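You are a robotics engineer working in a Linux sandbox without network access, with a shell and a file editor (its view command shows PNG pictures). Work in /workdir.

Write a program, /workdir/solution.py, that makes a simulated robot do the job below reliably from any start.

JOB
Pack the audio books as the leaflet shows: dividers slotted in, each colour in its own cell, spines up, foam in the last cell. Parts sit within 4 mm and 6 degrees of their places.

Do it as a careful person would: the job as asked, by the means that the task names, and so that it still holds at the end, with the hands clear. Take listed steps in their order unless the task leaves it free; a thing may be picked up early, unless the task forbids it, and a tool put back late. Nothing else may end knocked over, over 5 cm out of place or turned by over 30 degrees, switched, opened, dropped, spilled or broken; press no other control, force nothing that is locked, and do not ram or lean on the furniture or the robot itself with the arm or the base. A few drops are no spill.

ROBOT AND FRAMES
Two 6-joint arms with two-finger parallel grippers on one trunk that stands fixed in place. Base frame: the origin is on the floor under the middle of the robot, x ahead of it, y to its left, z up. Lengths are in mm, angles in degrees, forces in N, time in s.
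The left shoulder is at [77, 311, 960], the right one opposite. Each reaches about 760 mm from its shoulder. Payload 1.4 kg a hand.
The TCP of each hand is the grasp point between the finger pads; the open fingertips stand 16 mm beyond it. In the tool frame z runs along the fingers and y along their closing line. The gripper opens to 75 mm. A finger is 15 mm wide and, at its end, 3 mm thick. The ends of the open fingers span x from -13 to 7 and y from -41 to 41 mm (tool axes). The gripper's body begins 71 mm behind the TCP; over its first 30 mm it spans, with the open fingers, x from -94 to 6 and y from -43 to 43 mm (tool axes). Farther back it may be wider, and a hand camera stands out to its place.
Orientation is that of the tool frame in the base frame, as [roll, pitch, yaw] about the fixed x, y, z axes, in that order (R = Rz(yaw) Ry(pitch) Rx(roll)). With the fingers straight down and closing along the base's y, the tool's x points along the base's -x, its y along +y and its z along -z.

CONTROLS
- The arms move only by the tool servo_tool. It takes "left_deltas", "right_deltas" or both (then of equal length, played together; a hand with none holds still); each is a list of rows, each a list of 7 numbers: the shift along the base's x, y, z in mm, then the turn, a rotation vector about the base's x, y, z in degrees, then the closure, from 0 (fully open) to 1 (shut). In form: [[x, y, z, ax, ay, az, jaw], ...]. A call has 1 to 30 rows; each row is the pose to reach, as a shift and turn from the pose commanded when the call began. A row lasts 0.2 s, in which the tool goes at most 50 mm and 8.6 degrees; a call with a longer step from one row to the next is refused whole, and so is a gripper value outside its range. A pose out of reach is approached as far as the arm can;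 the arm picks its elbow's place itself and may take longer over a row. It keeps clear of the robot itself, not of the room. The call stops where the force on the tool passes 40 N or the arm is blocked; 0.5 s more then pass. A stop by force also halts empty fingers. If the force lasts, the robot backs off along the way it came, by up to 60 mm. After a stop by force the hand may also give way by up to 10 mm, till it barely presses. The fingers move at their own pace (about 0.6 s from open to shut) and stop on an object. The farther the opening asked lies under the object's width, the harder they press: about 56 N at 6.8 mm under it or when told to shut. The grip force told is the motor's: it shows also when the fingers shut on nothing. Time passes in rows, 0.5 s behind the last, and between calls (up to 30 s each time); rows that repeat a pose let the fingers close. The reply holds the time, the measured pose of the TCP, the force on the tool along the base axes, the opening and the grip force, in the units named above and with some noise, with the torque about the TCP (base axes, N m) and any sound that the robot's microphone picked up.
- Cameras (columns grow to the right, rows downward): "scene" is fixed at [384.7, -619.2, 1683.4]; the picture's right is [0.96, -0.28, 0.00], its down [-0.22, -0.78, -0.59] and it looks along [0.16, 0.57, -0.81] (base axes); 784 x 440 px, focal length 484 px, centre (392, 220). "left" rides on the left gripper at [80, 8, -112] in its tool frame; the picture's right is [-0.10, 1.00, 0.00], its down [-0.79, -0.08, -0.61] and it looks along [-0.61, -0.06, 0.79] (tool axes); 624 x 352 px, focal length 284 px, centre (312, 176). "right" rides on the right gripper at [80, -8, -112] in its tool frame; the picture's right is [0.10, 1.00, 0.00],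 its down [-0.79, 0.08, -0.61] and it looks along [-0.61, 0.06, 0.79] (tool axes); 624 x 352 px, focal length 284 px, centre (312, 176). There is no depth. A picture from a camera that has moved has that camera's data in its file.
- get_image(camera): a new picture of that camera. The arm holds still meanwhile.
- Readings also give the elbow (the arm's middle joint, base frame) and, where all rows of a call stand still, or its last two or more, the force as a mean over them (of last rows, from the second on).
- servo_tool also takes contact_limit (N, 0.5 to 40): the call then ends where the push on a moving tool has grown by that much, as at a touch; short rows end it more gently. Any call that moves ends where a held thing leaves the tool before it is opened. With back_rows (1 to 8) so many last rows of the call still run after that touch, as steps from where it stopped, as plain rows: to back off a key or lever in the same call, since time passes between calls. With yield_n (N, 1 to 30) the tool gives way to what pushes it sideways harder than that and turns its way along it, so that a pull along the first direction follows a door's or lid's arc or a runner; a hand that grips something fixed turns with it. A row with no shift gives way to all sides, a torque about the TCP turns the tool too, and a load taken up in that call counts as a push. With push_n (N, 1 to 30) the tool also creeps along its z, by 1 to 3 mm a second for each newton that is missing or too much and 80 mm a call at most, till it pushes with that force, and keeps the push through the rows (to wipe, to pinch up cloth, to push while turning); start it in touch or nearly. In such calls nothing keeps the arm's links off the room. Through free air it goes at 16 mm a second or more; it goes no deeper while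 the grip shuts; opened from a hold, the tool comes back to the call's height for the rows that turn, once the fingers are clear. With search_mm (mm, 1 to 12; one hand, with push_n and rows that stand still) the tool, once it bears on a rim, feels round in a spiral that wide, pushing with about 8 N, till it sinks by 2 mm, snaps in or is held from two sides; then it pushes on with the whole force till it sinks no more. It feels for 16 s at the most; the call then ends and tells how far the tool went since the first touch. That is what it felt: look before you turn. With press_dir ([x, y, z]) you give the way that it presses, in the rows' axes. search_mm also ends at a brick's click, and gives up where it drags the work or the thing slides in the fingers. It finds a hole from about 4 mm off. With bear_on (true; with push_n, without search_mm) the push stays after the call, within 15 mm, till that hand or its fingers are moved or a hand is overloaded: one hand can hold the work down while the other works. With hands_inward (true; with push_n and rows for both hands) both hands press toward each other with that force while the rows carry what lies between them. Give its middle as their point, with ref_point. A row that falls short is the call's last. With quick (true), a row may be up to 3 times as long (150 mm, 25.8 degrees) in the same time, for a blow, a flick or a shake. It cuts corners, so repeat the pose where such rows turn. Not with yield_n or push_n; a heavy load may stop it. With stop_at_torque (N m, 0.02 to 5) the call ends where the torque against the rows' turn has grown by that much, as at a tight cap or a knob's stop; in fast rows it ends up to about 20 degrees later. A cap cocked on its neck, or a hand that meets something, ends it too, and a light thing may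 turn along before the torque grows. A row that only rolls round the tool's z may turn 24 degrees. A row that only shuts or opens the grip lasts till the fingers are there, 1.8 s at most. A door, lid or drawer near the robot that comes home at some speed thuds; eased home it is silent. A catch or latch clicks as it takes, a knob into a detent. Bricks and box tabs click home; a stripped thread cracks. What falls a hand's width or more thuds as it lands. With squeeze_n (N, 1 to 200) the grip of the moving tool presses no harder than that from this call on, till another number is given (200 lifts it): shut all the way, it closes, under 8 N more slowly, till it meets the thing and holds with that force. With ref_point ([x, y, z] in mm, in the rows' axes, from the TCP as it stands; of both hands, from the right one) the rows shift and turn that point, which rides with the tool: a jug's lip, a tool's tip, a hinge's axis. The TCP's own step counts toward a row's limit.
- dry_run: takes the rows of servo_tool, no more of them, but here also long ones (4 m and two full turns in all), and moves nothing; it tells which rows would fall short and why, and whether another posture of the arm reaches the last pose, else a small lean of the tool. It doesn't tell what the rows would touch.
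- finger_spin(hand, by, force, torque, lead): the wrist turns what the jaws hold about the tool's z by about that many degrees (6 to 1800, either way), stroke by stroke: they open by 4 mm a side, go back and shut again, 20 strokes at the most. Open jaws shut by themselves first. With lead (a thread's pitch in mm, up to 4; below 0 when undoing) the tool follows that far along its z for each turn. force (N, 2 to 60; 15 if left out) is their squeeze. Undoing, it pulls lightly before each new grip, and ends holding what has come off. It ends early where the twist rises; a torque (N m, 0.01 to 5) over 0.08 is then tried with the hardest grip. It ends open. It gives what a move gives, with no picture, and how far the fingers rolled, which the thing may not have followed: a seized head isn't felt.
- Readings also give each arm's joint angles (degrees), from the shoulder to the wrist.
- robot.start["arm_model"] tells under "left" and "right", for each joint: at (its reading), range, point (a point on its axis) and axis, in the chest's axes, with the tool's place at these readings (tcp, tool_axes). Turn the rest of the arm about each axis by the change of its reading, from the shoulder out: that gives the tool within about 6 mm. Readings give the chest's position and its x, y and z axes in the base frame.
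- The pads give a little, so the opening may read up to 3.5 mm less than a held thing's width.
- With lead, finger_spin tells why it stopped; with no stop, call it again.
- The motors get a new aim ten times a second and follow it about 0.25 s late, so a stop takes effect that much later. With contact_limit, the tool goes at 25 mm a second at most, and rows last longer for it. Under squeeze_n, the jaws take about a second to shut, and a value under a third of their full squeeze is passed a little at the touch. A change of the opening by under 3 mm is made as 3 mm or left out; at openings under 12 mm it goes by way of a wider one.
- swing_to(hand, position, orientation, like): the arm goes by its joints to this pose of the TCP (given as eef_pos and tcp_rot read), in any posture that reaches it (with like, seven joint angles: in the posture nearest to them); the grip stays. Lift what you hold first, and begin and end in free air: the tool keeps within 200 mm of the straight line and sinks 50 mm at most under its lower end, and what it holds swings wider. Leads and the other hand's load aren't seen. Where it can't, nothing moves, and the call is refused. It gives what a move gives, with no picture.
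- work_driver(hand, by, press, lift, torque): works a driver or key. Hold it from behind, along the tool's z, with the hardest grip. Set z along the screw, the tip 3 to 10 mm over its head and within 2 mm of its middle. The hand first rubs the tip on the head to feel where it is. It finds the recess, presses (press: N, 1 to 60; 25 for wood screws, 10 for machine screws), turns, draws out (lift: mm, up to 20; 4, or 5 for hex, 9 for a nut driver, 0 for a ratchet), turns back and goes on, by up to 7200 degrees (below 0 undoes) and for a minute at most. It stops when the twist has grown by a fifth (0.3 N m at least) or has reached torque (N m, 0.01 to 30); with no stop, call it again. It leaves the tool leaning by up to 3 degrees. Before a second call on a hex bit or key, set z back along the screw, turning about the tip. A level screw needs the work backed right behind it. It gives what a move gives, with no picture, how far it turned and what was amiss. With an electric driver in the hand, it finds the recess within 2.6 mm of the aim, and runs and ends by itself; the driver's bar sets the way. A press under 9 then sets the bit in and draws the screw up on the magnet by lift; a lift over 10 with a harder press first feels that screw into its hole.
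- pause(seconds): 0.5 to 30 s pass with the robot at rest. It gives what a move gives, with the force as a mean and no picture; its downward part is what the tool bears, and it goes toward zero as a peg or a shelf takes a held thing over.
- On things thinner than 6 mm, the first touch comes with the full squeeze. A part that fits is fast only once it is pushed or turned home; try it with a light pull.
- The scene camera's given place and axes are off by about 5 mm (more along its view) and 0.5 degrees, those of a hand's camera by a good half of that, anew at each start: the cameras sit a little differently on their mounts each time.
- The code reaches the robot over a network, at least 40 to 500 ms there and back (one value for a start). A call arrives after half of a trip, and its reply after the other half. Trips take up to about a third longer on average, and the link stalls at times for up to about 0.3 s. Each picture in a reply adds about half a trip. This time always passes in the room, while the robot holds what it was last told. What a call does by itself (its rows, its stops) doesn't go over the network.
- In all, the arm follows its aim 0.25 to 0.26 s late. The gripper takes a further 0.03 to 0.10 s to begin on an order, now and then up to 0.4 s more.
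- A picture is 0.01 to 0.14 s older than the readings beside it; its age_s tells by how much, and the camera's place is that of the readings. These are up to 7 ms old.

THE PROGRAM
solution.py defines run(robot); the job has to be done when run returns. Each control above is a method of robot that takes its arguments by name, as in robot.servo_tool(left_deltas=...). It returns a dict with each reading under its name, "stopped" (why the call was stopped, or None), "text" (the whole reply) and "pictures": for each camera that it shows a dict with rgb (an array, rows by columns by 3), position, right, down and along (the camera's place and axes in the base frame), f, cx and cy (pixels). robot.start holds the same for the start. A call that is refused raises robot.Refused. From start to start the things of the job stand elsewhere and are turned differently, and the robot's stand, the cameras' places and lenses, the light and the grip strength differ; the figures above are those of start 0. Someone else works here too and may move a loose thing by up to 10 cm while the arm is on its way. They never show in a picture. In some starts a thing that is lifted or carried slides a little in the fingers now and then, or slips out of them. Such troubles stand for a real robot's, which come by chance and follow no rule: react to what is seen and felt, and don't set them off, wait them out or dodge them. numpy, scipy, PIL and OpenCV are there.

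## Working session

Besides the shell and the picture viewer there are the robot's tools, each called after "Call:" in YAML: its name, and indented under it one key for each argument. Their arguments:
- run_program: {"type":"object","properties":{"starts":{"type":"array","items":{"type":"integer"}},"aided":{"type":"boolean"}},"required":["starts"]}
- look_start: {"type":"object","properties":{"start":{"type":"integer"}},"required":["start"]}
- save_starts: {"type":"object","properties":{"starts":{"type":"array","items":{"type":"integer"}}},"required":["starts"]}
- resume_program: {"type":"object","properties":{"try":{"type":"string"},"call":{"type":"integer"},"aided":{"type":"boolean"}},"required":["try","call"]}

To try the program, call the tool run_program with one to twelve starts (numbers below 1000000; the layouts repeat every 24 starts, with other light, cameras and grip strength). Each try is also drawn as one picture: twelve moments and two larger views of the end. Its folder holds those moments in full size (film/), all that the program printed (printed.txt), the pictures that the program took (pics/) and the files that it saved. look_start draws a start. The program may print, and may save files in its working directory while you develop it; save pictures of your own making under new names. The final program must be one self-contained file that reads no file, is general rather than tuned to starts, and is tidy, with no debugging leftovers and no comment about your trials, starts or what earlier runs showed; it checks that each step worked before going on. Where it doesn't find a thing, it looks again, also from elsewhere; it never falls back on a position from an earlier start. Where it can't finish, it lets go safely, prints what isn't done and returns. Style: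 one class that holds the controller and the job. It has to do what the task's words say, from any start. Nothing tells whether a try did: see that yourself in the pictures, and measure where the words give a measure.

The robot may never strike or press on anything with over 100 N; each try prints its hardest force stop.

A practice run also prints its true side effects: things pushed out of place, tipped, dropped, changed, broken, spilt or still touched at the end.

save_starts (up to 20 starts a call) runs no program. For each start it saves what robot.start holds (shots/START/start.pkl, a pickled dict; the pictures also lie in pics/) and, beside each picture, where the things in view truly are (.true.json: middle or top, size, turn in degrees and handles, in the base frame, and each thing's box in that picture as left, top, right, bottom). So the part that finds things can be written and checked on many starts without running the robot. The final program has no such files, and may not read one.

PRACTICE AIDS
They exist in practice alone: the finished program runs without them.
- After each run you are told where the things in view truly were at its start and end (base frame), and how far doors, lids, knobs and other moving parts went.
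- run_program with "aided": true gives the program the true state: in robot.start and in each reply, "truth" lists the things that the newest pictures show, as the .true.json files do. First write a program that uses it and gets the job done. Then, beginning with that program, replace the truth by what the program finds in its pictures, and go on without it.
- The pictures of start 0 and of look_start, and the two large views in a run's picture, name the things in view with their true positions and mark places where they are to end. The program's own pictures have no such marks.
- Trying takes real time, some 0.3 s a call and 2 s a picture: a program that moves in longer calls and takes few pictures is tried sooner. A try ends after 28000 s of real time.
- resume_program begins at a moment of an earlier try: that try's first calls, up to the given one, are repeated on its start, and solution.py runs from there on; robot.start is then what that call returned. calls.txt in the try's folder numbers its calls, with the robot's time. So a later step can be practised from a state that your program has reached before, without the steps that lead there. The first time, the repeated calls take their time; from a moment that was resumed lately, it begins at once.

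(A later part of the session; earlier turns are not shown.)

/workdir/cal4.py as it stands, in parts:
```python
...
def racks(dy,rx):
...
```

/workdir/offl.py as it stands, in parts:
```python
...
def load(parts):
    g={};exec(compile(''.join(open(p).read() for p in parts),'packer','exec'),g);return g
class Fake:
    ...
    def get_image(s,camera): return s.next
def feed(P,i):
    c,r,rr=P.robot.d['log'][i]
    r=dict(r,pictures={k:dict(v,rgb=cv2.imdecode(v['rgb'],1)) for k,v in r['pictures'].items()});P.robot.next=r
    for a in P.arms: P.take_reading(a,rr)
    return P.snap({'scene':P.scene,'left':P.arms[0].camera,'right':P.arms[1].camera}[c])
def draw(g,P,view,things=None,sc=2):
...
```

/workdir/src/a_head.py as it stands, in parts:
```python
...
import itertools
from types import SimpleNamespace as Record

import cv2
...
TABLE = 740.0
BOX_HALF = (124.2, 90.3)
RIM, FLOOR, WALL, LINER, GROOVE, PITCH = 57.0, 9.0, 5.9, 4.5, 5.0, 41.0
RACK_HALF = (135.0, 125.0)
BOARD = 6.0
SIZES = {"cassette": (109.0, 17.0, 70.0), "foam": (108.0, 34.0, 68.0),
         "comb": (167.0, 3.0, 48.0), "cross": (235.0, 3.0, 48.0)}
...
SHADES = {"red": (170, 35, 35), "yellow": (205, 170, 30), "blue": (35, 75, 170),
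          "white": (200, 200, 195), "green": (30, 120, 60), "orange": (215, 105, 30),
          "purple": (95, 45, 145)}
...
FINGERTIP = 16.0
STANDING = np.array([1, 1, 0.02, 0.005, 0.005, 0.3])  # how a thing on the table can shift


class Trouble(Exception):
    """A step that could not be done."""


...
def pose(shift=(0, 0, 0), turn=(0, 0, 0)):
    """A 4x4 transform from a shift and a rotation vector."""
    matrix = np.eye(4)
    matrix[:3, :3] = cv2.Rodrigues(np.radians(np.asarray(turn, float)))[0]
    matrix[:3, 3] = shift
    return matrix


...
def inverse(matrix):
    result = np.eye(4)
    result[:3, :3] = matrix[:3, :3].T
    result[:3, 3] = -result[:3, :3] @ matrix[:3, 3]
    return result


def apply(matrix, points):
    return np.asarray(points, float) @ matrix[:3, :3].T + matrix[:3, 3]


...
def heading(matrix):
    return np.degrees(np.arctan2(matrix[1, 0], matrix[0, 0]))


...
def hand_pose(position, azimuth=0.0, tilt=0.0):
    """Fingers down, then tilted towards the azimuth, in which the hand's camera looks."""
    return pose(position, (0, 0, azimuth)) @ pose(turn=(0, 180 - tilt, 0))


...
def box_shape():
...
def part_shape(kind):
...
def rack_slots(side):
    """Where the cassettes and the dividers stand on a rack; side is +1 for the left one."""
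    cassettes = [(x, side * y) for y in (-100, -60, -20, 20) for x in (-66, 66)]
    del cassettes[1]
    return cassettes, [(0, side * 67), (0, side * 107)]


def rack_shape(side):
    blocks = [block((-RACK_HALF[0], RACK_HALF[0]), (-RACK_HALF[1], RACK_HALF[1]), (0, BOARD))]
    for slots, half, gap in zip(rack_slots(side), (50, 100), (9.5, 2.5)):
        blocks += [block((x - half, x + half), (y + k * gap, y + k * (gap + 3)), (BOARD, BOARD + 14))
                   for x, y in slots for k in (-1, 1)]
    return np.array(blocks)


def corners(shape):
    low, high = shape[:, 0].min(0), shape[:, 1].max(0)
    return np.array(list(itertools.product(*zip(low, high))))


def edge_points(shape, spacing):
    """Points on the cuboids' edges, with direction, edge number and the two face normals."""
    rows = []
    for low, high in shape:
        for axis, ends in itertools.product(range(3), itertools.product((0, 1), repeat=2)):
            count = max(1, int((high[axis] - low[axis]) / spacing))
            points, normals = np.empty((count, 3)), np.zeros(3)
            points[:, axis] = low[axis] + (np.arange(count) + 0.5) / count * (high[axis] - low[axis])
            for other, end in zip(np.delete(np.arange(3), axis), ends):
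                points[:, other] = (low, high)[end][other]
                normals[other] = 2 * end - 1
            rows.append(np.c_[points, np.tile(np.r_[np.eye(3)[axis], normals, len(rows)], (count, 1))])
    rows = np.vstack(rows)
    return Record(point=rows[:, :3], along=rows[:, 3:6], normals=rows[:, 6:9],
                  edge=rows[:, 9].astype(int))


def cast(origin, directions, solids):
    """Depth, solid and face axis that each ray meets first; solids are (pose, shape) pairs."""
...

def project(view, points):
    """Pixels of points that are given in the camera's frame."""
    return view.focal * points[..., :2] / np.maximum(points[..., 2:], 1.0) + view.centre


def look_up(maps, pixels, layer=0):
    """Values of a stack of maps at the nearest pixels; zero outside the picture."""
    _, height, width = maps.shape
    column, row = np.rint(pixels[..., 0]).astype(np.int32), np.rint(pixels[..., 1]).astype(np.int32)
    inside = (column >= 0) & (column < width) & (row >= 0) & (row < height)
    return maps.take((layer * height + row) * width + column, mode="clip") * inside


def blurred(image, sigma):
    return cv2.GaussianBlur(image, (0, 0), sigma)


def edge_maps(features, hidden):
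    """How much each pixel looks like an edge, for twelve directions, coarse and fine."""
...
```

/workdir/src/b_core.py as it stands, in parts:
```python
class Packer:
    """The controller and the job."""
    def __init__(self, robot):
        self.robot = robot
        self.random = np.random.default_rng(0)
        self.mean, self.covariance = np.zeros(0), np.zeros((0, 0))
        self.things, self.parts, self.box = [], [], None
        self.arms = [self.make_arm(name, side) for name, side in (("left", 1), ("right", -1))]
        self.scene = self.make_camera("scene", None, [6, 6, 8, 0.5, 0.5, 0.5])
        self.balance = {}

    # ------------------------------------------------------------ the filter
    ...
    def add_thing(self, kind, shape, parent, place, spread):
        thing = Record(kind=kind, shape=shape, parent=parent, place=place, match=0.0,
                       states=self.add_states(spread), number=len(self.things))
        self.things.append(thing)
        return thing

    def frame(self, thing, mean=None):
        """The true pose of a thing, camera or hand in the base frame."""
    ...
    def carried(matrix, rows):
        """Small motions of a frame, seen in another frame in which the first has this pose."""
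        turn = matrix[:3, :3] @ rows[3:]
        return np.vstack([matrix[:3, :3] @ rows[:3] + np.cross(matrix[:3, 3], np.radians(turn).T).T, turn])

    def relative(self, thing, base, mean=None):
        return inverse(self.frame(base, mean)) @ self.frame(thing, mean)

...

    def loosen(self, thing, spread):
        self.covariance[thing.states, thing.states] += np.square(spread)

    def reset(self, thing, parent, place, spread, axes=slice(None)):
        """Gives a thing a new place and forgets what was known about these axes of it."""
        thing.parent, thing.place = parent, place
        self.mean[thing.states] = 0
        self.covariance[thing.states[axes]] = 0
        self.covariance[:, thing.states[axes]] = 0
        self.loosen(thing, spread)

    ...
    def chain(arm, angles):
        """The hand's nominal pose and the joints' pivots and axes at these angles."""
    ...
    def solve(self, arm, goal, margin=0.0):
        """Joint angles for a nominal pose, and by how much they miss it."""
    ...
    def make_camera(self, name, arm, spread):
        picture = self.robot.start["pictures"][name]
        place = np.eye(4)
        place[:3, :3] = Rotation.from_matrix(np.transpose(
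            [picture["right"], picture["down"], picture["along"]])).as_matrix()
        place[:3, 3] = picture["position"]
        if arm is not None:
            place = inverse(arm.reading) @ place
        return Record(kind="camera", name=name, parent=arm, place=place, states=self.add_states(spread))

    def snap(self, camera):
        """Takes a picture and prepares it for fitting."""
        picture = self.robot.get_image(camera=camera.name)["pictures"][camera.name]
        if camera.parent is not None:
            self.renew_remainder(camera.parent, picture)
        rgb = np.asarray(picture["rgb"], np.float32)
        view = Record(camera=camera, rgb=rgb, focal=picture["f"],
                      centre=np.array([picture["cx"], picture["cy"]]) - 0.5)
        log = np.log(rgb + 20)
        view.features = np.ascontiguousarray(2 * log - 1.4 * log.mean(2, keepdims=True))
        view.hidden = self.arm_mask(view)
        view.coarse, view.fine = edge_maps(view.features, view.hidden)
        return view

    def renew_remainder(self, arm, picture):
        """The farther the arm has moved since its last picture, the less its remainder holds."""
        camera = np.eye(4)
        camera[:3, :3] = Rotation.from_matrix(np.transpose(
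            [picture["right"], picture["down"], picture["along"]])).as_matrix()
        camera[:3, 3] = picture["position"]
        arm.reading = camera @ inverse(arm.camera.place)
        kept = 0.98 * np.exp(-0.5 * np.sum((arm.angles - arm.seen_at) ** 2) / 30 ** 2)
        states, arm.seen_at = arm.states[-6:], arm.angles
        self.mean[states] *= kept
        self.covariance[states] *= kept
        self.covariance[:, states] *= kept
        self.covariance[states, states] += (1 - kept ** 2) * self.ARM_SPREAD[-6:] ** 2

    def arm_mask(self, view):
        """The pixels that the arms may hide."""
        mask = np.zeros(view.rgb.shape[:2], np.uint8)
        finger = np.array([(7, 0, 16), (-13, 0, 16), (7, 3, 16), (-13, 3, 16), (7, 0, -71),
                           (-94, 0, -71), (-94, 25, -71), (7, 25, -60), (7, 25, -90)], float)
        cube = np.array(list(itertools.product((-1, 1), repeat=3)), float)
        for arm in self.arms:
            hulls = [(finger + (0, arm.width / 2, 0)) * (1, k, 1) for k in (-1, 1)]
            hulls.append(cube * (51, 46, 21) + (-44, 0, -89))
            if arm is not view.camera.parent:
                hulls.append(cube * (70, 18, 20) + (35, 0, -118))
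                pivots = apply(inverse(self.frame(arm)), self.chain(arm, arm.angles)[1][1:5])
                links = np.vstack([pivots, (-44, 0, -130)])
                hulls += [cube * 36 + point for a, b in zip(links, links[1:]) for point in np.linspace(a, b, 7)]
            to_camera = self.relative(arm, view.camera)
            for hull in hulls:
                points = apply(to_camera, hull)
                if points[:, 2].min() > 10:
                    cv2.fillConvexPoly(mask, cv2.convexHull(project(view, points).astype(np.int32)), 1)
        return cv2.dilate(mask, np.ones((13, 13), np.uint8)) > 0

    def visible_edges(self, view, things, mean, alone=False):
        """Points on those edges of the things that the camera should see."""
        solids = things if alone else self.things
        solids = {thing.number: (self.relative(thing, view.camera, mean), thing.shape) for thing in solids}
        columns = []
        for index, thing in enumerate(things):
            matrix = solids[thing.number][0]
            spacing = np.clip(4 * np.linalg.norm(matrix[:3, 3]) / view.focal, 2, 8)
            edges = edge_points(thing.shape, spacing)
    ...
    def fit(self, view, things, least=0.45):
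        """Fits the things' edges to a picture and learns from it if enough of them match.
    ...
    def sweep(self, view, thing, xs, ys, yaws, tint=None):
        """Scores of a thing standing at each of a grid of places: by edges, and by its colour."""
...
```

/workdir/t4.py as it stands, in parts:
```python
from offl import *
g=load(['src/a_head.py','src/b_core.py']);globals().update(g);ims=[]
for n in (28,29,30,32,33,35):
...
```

View /workdir/v/m.png

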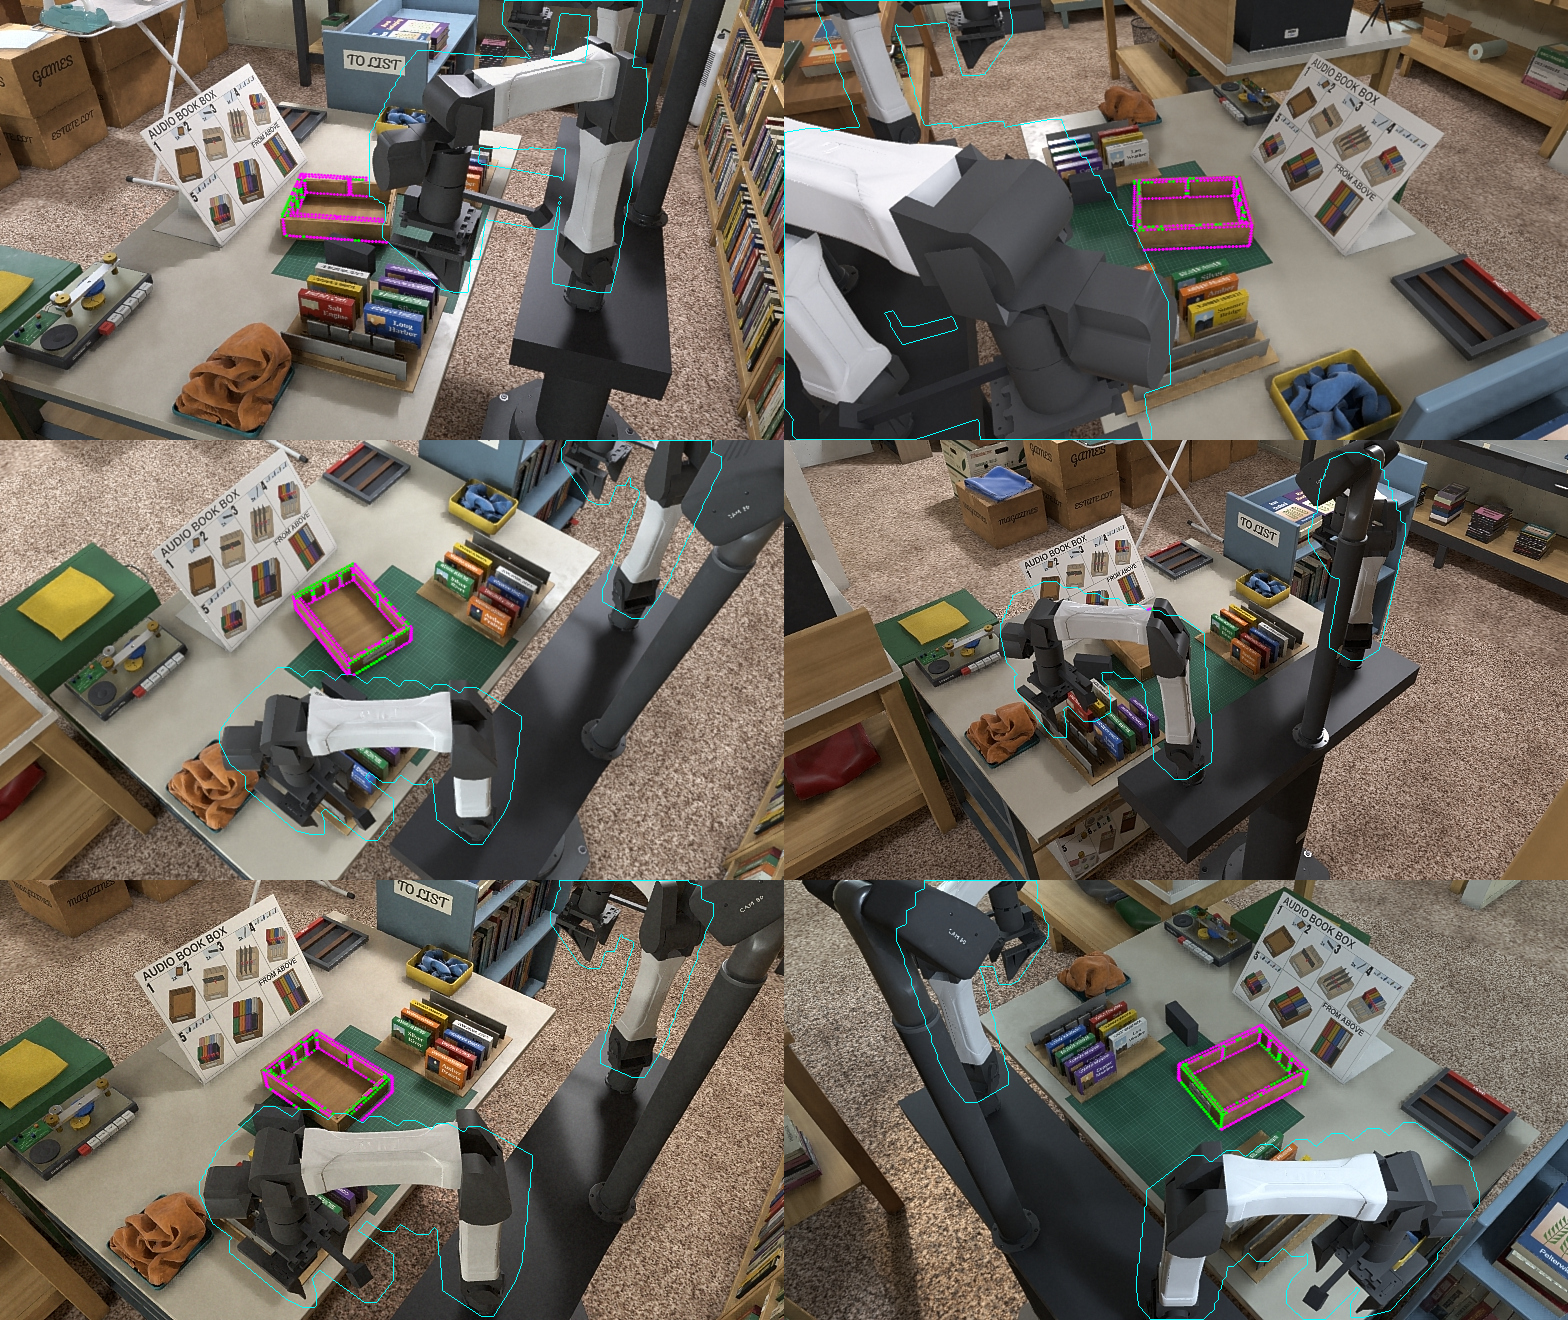

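```bash
cd /workdir/src && python3 - <<'EOF'
s=open('b_core.py').read()
a=s.index('    def snap(self, camera):');b=s.index('    def renew_remainder')
s=s[:a]+'''    def snap(self, camera):
        """Takes a picture and prepares it for fitting."""
        picture = self.robot.get_image(camera=camera.name)["pictures"][camera.name]
        if camera.parent is not None:
            self.renew_remainder(camera.parent, picture)
        view = Record(camera=camera, rgb=np.array(picture["rgb"], np.float32), focal=picture["f"],
                      centre=np.array([picture["cx"], picture["cy"]]) - 0.5)
        view.hidden = np.any([self.arm_mask(view, arm, self.frame(arm), arm.angles) for arm in self.arms], axis=0)
        return prepared(view)

'''+s[b:]
s=s.replace('''        camera = np.eye(4)
        camera[:3, :3] = Rotation.from_matrix(np.transpose(
            [picture["right"], picture["down"], picture["along"]])).as_matrix()
        camera[:3, 3] = picture["position"]
        arm.reading = camera @ inverse(arm.camera.place)
''','''        arm.reading = camera_pose(picture) @ inverse(arm.camera.place)
''')
s=s.replace('''        picture = self.robot.start["pictures"][name]
        place = np.eye(4)
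        place[:3, :3] = Rotation.from_matrix(np.transpose(
            [picture["right"], picture["down"], picture["along"]])).as_matrix()
        place[:3, 3] = picture["position"]
''','''        place = camera_pose(self.robot.start["pictures"][name])
''')
a=s.index('    def arm_mask');b=s.index('    def visible_edges')
s=s[:a]+'''    def arm_mask(self, view, arm, hand, angles):
        """The pixels that an arm may hide."""
        mask = np.zeros(view.rgb.shape[:2], np.uint8)
        hulls = hand_hulls(arm.width)
        if arm is view.camera.parent:
            del hulls[3:]
        else:
            links = np.vstack([apply(inverse(hand), self.chain(arm, angles)[1][1:5]), (-44, 0, -130)])
            hulls += [36 * CUBE + point for a, b in zip(links, links[1:]) for point in np.linspace(a, b, 7)]
        to_camera = inverse(self.frame(view.camera)) @ hand
        for hull in hulls:
            points = apply(to_camera, hull)
            if points[:, 2].min() > 10:
                cv2.fillConvexPoly(mask, cv2.convexHull(project(view, points).astype(np.int32)), 1)
        return cv2.dilate(mask, np.ones((11, 11), np.uint8)) > 0

'''+s[b:]
s=s.replace('''    def loosen(self, thing, spread):
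        self.covariance[thing.states, thing.states] += np.square(spread)
''','''    def loosen(self, thing, spread, pivot=(0, 0, 0)):
        """Allows for an unseen shift of a thing and a turn about this point of it."""
        noise = self.carried(pose(pivot), np.diag(np.asarray(spread, float)))
        self.covariance[np.ix_(thing.states, thing.states)] += noise @ noise.T
''')
s=s.replace("        self.balance = {}\n","")
open('b_core.py','w').write(s)
s=open('a_head.py').read()
s=s.replace('''def project(view''','''def camera_pose(picture):
    matrix = np.eye(4)
    axes = np.transpose([picture["right"], picture["down"], picture["along"]])
    matrix[:3, :3], matrix[:3, 3] = Rotation.from_matrix(axes).as_matrix(), picture["position"]
    return matrix


def prepared(view):
    """Adds to a view what the edge fits work on: log colours with the hue stressed, and edge maps."""
    log = np.log(view.rgb + 20)
    view.features = np.ascontiguousarray(2 * log - 1.4 * log.mean(2, keepdims=True))
    view.coarse, view.fine = edge_maps(view.features, view.hidden)
    return view


def hue(rgb):
    """Red over green and green over blue, as logarithms."""
    return -np.diff(np.log(np.asarray(rgb, np.float32) + 12), axis=-1)


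def project(view''')
s=s.replace('''def corners(shape)''','''def hand_hulls(opening):
    """Corner points of the two fingers, the gripper's body and the camera, in the tool frame."""
    finger = np.array([(7, 0, 16), (-13, 0, 16), (7, 3, 16), (-13, 3, 16), (7, 0, -71),
                       (-94, 0, -71), (-94, 25, -71), (7, 25, -60), (7, 25, -90)], float)
    return ([(finger + (0, opening / 2, 0)) * (1, side, 1) for side in (-1, 1)]
            + [CUBE * (51, 46, 21) + (-44, 0, -89), CUBE * (50, 18, 16) + (50, 0, -116)])


def corners(shape)''')
s=s.replace("STANDING =","CUBE = np.array(list(itertools.product((-1.0, 1.0), repeat=3)))\nSTANDING =")
s=s.replace("57.0, 9.0, 5.9, 4.5, 5.0, 41.0","57.0, 9.0, 5.8, 4.2, 5.0, 41.0")
open('a_head.py','w').write(s)
EOF
cat > c_survey.py <<'EOF'
    # ------------------------------------------------------------ finding things

    def overview(self):
        """A scene picture of the whole work area, put together from several poses of the arms."""
        area = np.array([(x, y, TABLE + 30) for x in range(280, 800, 25) for y in range(-380, 500, 25)])
        whole = self.snap(self.scene)
        pixels = project(whole, apply(inverse(self.frame(self.scene)), area))
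        arm = max(self.arms, key=lambda arm: arm.side * self.frame(self.scene)[1, 3])
        for _ in range(4):
            unseen = pixels[look_up(whole.hidden[None], pixels)]
            if len(unseen) < 0.03 * len(area):
                break
            for arm in self.arms:
                if not look_up(self.arm_mask(whole, arm, self.frame(arm), arm.angles)[None], unseen).any():
                    continue
                options = [hand_pose((x, arm.side * y, 1010), arm.side * azimuth, tilt)
                           for x, y, azimuth, tilt in ((250, 480, 0, 0), (300, 130, -20, 0), (290, 300, 0, 0),
                                                       (480, 440, 0, 25), (480, 150, -20, 25))]
                hiding = [look_up(self.arm_mask(whole, arm, hand, self.solve(arm, hand)[0])[None], unseen).sum()
                          for hand in options]
                self.travel(arm, options[np.argmin(hiding)])
            view = self.snap(self.scene)
            fresh = whole.hidden & ~view.hidden
            whole.rgb[fresh], whole.hidden[fresh] = view.rgb[fresh], False
        return prepared(whole)

    @staticmethod
    def tint(view, kind):
        """How well each pixel's colour suits wood, foam, card or a cassette's colour."""
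        rgb = blurred(view.rgb, 1)
        light = np.log(rgb.mean(2) / np.percentile(rgb[~view.hidden].mean(1), 85) + 0.01)
        shade, level, spread, give = {"box": ((170, 125, 75), -0.6, 0.2, 0.8), "foam": ((50, 52, 57), -1.3, 0.16, 0.5),
                                      "comb": ((110, 108, 102), -0.5, 0.12, 0.6), "cross": ((110, 108, 102), -0.5, 0.12, 0.6),
                                      }.get(kind) or (SHADES[kind], -0.4, 0.3, 0.9)
        miss = np.sum((hue(rgb) - hue(shade)) ** 2, axis=2) / spread ** 2 + ((light - level) / give) ** 2
        return 0.5 * np.exp(-0.5 * miss) * ~view.hidden

    def best_place(self, view, thing, xs, ys, yaws, tint=None, free=None):
        """Where a thing standing on the table fits a picture best, and how well."""
        places, scores = self.sweep(view, thing, xs, ys, yaws, tint)
        if free is not None:
            scores = np.where(free(places), scores, -1)
        x, y, yaw = places[scores.argmax()]
        return pose((x, y, TABLE), (0, 0, yaw)), scores.max()

    def find_racks(self, view):
        self.racks = []
        for arm in self.arms:
            cassettes, dividers = rack_slots(arm.side)
            full = np.vstack([rack_shape(arm.side)[:1]]
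                             + [part_shape("cassette") + (x, y, BOARD) for x, y in cassettes]
                             + [part_shape("cross")[:1] + (x, y, BOARD) for x, y in dividers])
            rack = self.add_thing("rack", full, None, pose(), np.zeros(6))
            place, score = self.best_place(view, rack, range(300, 620, 4), arm.side * np.arange(130, 480, 4), (-4, 0, 4))
            print("rack", place[:3, 3], score)
            if score < 0.15:
                raise Trouble(f"the {arm.name} rack isn't found")
            rack.shape = rack_shape(arm.side)
            self.reset(rack, None, place, STANDING * 10)
            self.racks.append(rack)
            for x, y in cassettes:
                self.add_part("cassette", rack, (x, y, BOARD), (0.7, 0.5, 0.1, 0.4, 0.05, 0.3), arm)
            for x, y in dividers:
                self.add_part("cross", rack, (x, y, BOARD), (1.0, 0.6, 0.1, 3.0, 0.05, 0.3), arm)

    def add_part(self, kind, parent, position, spread, arm):
        part = self.add_thing(kind, part_shape(kind), parent, pose(position), spread)
        part.arm, part.colour, part.hues = arm, kind, []
        self.parts.append(part)
        return part

    def find_box(self, view):
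        place, score = self.best_place(view, self.box, range(330, 790, 6), range(-170, 260, 6),
                                       range(-90, 90, 4), self.tint(view, "box"))
        print("box", place[:3, 3], heading(place), score)
        if score < 0.4:
            raise Trouble("the box isn't found")
        self.reset(self.box, None, place, STANDING * 10)

    def find_foam(self, view):
        def free(places):
            others = [self.box] + [part for part in self.parts if part is not self.foam]
            return np.min([clearance(places, footprint(self.foam.shape), self.ground(other), footprint(other.shape))
                           for other in others], axis=0) > -8

        place, score = self.best_place(view, self.foam, range(300, 800, 5), range(-300, 380, 5),
                                       range(-90, 90, 10), self.tint(view, "foam"), free)
        print("foam", place[:3, 3], heading(place), score)
        if score < 0.3:
            raise Trouble("the foam block isn't found")
        place[2, 3] += BOARD * any(clearance(self.ground(rack), RACK_HALF, (*place[:2, 3], 0), (0, 0)) < 0
                                   for rack in self.racks)
        self.reset(self.foam, None, place, (8, 8, 0.5, 0.1, 0.1, 6))

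    def ground(self, thing):
        """A thing's x, y and heading."""
        matrix = self.frame(thing)
        return np.array([*matrix[:2, 3], heading(matrix)])

    def family(self, parent):
        return [parent] + [part for part in self.parts if part.parent is parent]

    def take_in(self, view, least=0.45):
        """Fits everything that stands in view, and notes the colours of the cassettes."""
        standing = [thing for thing in self.things if thing.parent not in self.arms]
        match = self.fit(view, standing, least)
        if match is not None and match >= least:
            self.note_colours(view)
        return match

    def note_colours(self, view):
        solids = [(self.relative(thing, view.camera), thing.shape) for thing in self.things]
        length, thickness, height = SIZES["cassette"]
        spine = [(x, y, height) for x in np.linspace(4 - length / 2, length / 2 - 4, 20) for y in (-5, -2, 2, 5)]
        ends = [(end * length / 2, y, z) for end in (-1, 1) for y in (-4, 0, 4) for z in np.linspace(25, height - 4, 10)]
        for part in self.parts:
            if part.kind == "cassette":
                points = apply(solids[part.number][0], spine + ends)
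                points = points[points[:, 2] > 25]
                depth = cast(np.zeros(3), points / points[:, 2:], solids)[0]
                pixels = project(view, points[np.abs(depth - points[:, 2]) < 1])
                column, row = np.rint(pixels[look_up(~view.hidden[None], pixels)]).astype(int).T
                part.hues += list(hue(view.rgb[row, column]))

    def sort_colours(self):
        """Names the cassettes' colours, two of each. Lettering and glare make many samples pale."""
        cassettes = [part for part in self.parts if part.kind == "cassette"]
        names, costs = list(SHADES) * 2, []
        for part in cassettes:
            if len(part.hues) < 20:
                raise Trouble("a cassette's colour isn't seen")
            hues = np.array(part.hues)
            strong = np.median(hues[np.argsort(np.linalg.norm(hues, axis=1))[len(hues) // 2:]], axis=0)
            part.strong = strong
            costs.append([np.sum((strong - hue(SHADES[name])) ** 2) for name in names])
        for part, column in zip(cassettes, linear_sum_assignment(costs)[1]):
            part.colour = names[column]

    def pick_out_comb(self, view, rack):
        """Notes for each divider of a rack how much better the comb's shape fits it."""
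        for part in self.family(rack):
            if part.kind == "cross":
                edges = []
                for kind in ("comb", "cross"):
                    part.shape = part_shape(kind)
                    self.fit(view, [part], least=2)
                    edges.append(part.match)
                part.hues.append(edges[0] - edges[1])

EOF
python3 - <<'EOF'
s=open('/workdir/src/a_head.py').read()
s=s.replace('''def edge_points(''','''def footprint(shape):
    return corners(shape)[-1, :2]


def clearance(first, first_half, second, second_half):
    """The gap between rectangles given by (x, y, heading) and half sizes; below 0 they overlap."""
    first, second = np.asarray(first, float), np.asarray(second, float)
    between = (second[..., 0] - first[..., 0]) + 1j * (second[..., 1] - first[..., 1])
    turn = np.radians(second[..., 2] - first[..., 2])
    cos, sin, gaps = np.abs(np.cos(turn)), np.abs(np.sin(turn)), []
    for place, own, other in ((first, first_half, second_half), (second, second_half, first_half)):
        local = between * np.exp(-1j * np.radians(place[..., 2]))
        gaps += [np.abs(local.real) - own[0] - cos * other[0] - sin * other[1],
                 np.abs(local.imag) - own[1] - sin * other[0] - cos * other[1]]
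    return np.max(gaps, axis=0)


def edge_points(''')
s=s.replace("from types import SimpleNamespace as Record\n","")
s=s.replace('''class Trouble(''','''class Record:
    """A bundle of named values."""

    def __init__(self, **values):
        self.__dict__.update(values)


class Trouble(''')
open('/workdir/src/a_head.py','w').write(s)
EOF
cd /workdir && cat > t5.py <<'EOF'
from offl import *
import json
g=load(['src/a_head.py','src/b_core.py','src/c_survey.py']);globals().update(g);ims=[]
def startview(P,n):
    j=json.load(open(f'runs/007_start{n}/pics/000_scene.json'));j['rgb']=cv2.imread(f'runs/007_start{n}/pics/000_scene.png')[...,::-1]
    P.robot.next=dict(pictures=dict(scene=j));return P.snap(P.scene)
for n in (map(int,sys.argv[1:]) if sys.argv[1:] else range(24,36)):
    d=pickle.load(open(f'runs/007_start{n}/log.pkl','rb'));P=Packer(Fake(d));t=time.time();print('==',n,d['rx'],d['dy'],d['start']['truth'][0]['centre'],d['start']['truth'][0]['yaw'])
    w=startview(P,n);v=feed(P,0);fresh=w.hidden&~v.hidden;w.rgb[fresh]=v.rgb[fresh];w.hidden[fresh]=False;prepared(w)
    try:
        P.find_racks(w);P.box=P.add_thing('box',box_shape(),None,pose(),np.zeros(6));P.find_box(w)
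        P.foam=P.add_part('foam',None,(0,0,0),np.zeros(6),None);P.find_foam(w)
    except Trouble as e: print(e);continue
    ms=[P.take_in(w,.3)];ii=[cv2.resize(draw(g,P,w),(936,528))]
    for i in range(1,9):
        v=feed(P,i);ms.append(P.take_in(v));ii.append(cv2.resize(draw(g,P,v),(936,528)))
    cv2.imwrite(f'v/s{n}.png',np.vstack([np.hstack(ii[i:i+2]) for i in(0,2,4,6)]))
    print(np.array(ms,float),round(time.time()-t,1));print(P.ground(P.box),P.ground(P.racks[0]),P.ground(P.racks[1]),P.ground(P.foam))
    try: P.sort_colours();print(' '.join(p.colour[:3] for p in P.parts))
    except Trouble as e: print(e)
EOF
export OMP_NUM_THREADS=1 OPENBLAS_NUM_THREADS=1; python3 t5.py
```

```text
== 24 445.0 0 [622.0, 27.0, 768.0] -96.0
rack [448. 306. 740.] 0.3789692460506987
rack [ 444. -278.  740.] 0.521112926492812
box [624.  16. 740.] -6.000000000000001 1.0001647129106817
foam [680. 215. 740.] 40.0 0.9266616663606837
[0.72 0.52 0.51 0.54 0.52 0.73 0.75 0.74 0.78] 8.9
[623.28  17.86  -6.14] [445.74 318.56  -0.31] [ 444.29 -274.5    -0.13] [682.96 224.59  40.31]
pur pur whi gre yel blu red cro cro ora red gre blu ora whi yel cro cro foa
== 25 495.0 0 [697.0, -3.0, 768.0] 92.0
rack [492. 314. 740.] 0.399165976007427
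rack [ 492. -266.  740.] 0.4954969533736433
box [690.  -8. 740.] 2.0 0.8441232527547982
foam [735. 195. 740.] 80.0 0.9652275739488407
[0.74 0.52 0.5  0.56 0.58 0.54 0.52 0.58 0.6 ] 9.1
[688.32  -8.49   2.37] [485.69 320.25   0.11] [ 486.29 -271.4     0.13] [736.75 207.59  83.78]
pur pur whi gre yel blu red cro cro ora red gre blu ora whi yel cro cro foa
== 26 495.0 50 [597.0, 65.0, 768.0] -87.0
rack [504. 374. 740.] 0.39716690587213244
rack [ 504. -218.  740.] 0.49033242030681146
box [606.  64. 740.] 2.0 1.015457620482462
foam [455. 210. 740.] 10.0 0.8678803237602115
[0.7  0.61 0.57 0.67 0.59 0.66 0.67 0.71 0.67] 9.3
[603.69  67.2    3.08] [501.58 377.45  -0.02] [ 500.23 -212.96   -0.14] [455.02 210.17   9.59]
pur pur whi gre yel blu red cro cro ora red gre blu ora whi yel cro cro foa
== 27 495.0 0 [623.0, 49.0, 768.0] -101.0
rack [500. 318. 740.] 0.4240455322992779
rack [ 496. -274.  740.] 0.4759957701813825
box [624.  40. 740.] -10.0 0.9102834713028858
foam [ 725. -135.  740.] -10.0 0.8652479614180604
[0.73 0.5  0.5  0.54 0.53 0.65 0.67 0.68 0.7 ] 9.4
[625.11  40.68 -11.47] [498.84 319.55  -0.43] [ 494.55 -272.73   -0.43] [ 723.11 -138.31  -10.86]
pur pur whi gre yel blu red cro cro ora red gre blu ora whi yel cro cro foa
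== 28 445.0 50 [619.0, 57.0, 768.0] -78.0
rack [448. 386. 740.] 0.4304006197810294
rack [ 448. -202.  740.] 0.261146727391357
box [618.  70. 740.] 14.0 0.785710550165198
foam [535. 230. 740.] -10.0 0.8374864921569825
[0.68 0.53 0.51 0.59 0.58 0.61 0.6  0.63 0.68] 9.3
[629.89  62.8   12.97] [452.31 380.63   0.38] [ 456.38 -210.86    0.33] [542.19 225.7  -10.88]
pur pur whi gre yel blu red cro cro ora red gre blu ora whi yel cro cro foa
== 29 495.0 50 [635.0, 62.0, 768.0] -108.0
rack [500. 378. 740.] 0.2600684033441839
rack [ 500. -218.  740.] 0.48462125380926585
box [642.  64. 740.] -18.0 1.0163116124195737
foam [485. 215. 740.] 80.0 0.5621495006461311
[0.68 0.61 0.6  0.64 0.65 0.68 0.71 0.72 0.73] 9.0
[641.8   63.14 -17.94] [502.18 377.5   -0.19] [ 499.52 -214.03   -0.25] [487.34 214.    79.87]
pur pur whi gre yel blu red cro cro ora red gre blu ora whi yel cro cro foa
== 30 395.0 0 [598.0, 40.0, 768.0] -106.0
rack [396. 326. 740.] 0.4500998191966782
rack [ 396. -262.  740.] 0.4437061070902161
box [600.  40. 740.] -14.0 0.901249248719709
foam [470. 215. 740.] 0.0 0.7333845722168917
[0.65 0.56 0.54 0.6  0.6  0.61 0.64 0.65 0.69] 9.1
[602.15  37.2  -15.86] [397.8  323.65   0.01] [ 397.3  -269.55   -0.17] [464.55 217.07  -0.85]
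pur pur whi gre yel blu red cro cro ora red gre blu ora whi yel cro cro foa
== 31 495.0 50 [646.0, 90.0, 768.0] -89.0
rack [496. 386. 740.] 0.4553924517614881
rack [ 496. -194.  740.] 0.4642864975760855
box [648. 106. 740.] 2.0 0.8095138567182156
foam [740. 285. 740.] 80.0 0.9067410779837519
[0.74 0.63 0.6  0.69 0.66 0.52 0.47 0.53 0.54] 9.0
[646.11  93.4    1.04] [495.62 379.85  -0.2 ] [ 492.9  -212.96   -0.18] [740.45 273.2   82.1 ]
pur pur whi gre yel blu red cro cro ora red gre blu ora whi yel cro cro foa
== 32 395.0 0 [589.0, 17.0, 768.0] -97.0
rack [400. 330. 740.] 0.4201722123596648
rack [ 408. -266.  740.] 0.4345691686806579
box [606.  64. 740.] -2.0 0.4857514593958461
foam [605. 210. 740.] 40.0 0.9245952737256885
[0.68 0.49 0.43 0.42 0.39 0.63 0.6  0.59 0.57] 8.5
[599.79  66.93  -2.33] [398.1  327.01   0.58] [ 404.03 -266.37    0.68] [602.71 208.49  42.01]
pur pur whi gre yel blu red cro cro ora red gre blu ora whi yel cro cro foa
== 33 495.0 0 [647.0, 32.0, 768.0] 87.0
rack [504. 326. 740.] 0.4458183154697565
rack [ 504. -262.  740.] 0.43315456925483886
box [654.  34. 740.] -2.0 0.8937998667042627
foam [655. 190. 740.] 29.999999999999996 0.7612397367844514
[0.76 0.7  0.69 0.74 0.74 0.65 0.65 0.68 0.72] 8.3
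[656.3   29.47  -2.97] [504.32 322.51   0.14] [ 505.41 -269.17    0.09] [659.83 187.83  28.12]
pur pur whi gre yel blu red cro cro ora red gre blu ora whi yel cro cro foa
== 34 495.0 50 [636.0, 51.0, 768.0] -91.0
rack [500. 386. 740.] 0.4435755105260464
rack [ 500. -210.  740.] 0.44168736853862356
box [642.  58. 740.] -2.0 0.920261302238972
foam [730. 310. 740.] 70.0 0.9892599789425731
[0.74 0.61 0.57 0.67 0.67 0.65 0.63 0.68 0.73] 8.4
[645.4   58.66  -1.17] [504.03 384.37  -0.  ] [ 503.38 -208.07   -0.08] [729.05 305.96  66.71]
pur pur whi gre yel blu red cro cro ora red gre blu ora whi yel cro cro foa
== 35 395.0 50 [597.0, 41.0, 768.0] -99.0
rack [396. 366. 740.] 0.41264673018828035
rack [ 392. -214.  740.] 0.404591480816139
box [594.  40. 740.] -10.0 0.8976170374751091
foam [600. 265. 740.] 80.0 0.9474883576845751
[0.71 0.48 0.51 0.56 0.53 0.63 0.64 0.67 0.69] 8.3
[597.34  40.72  -9.19] [394.61 376.8   -0.09] [ 393.21 -215.52   -0.19] [601.35 270.69  80.73]
pur pur whi gre yel blu red cro cro ora red gre blu ora whi yel cro cro foa
```

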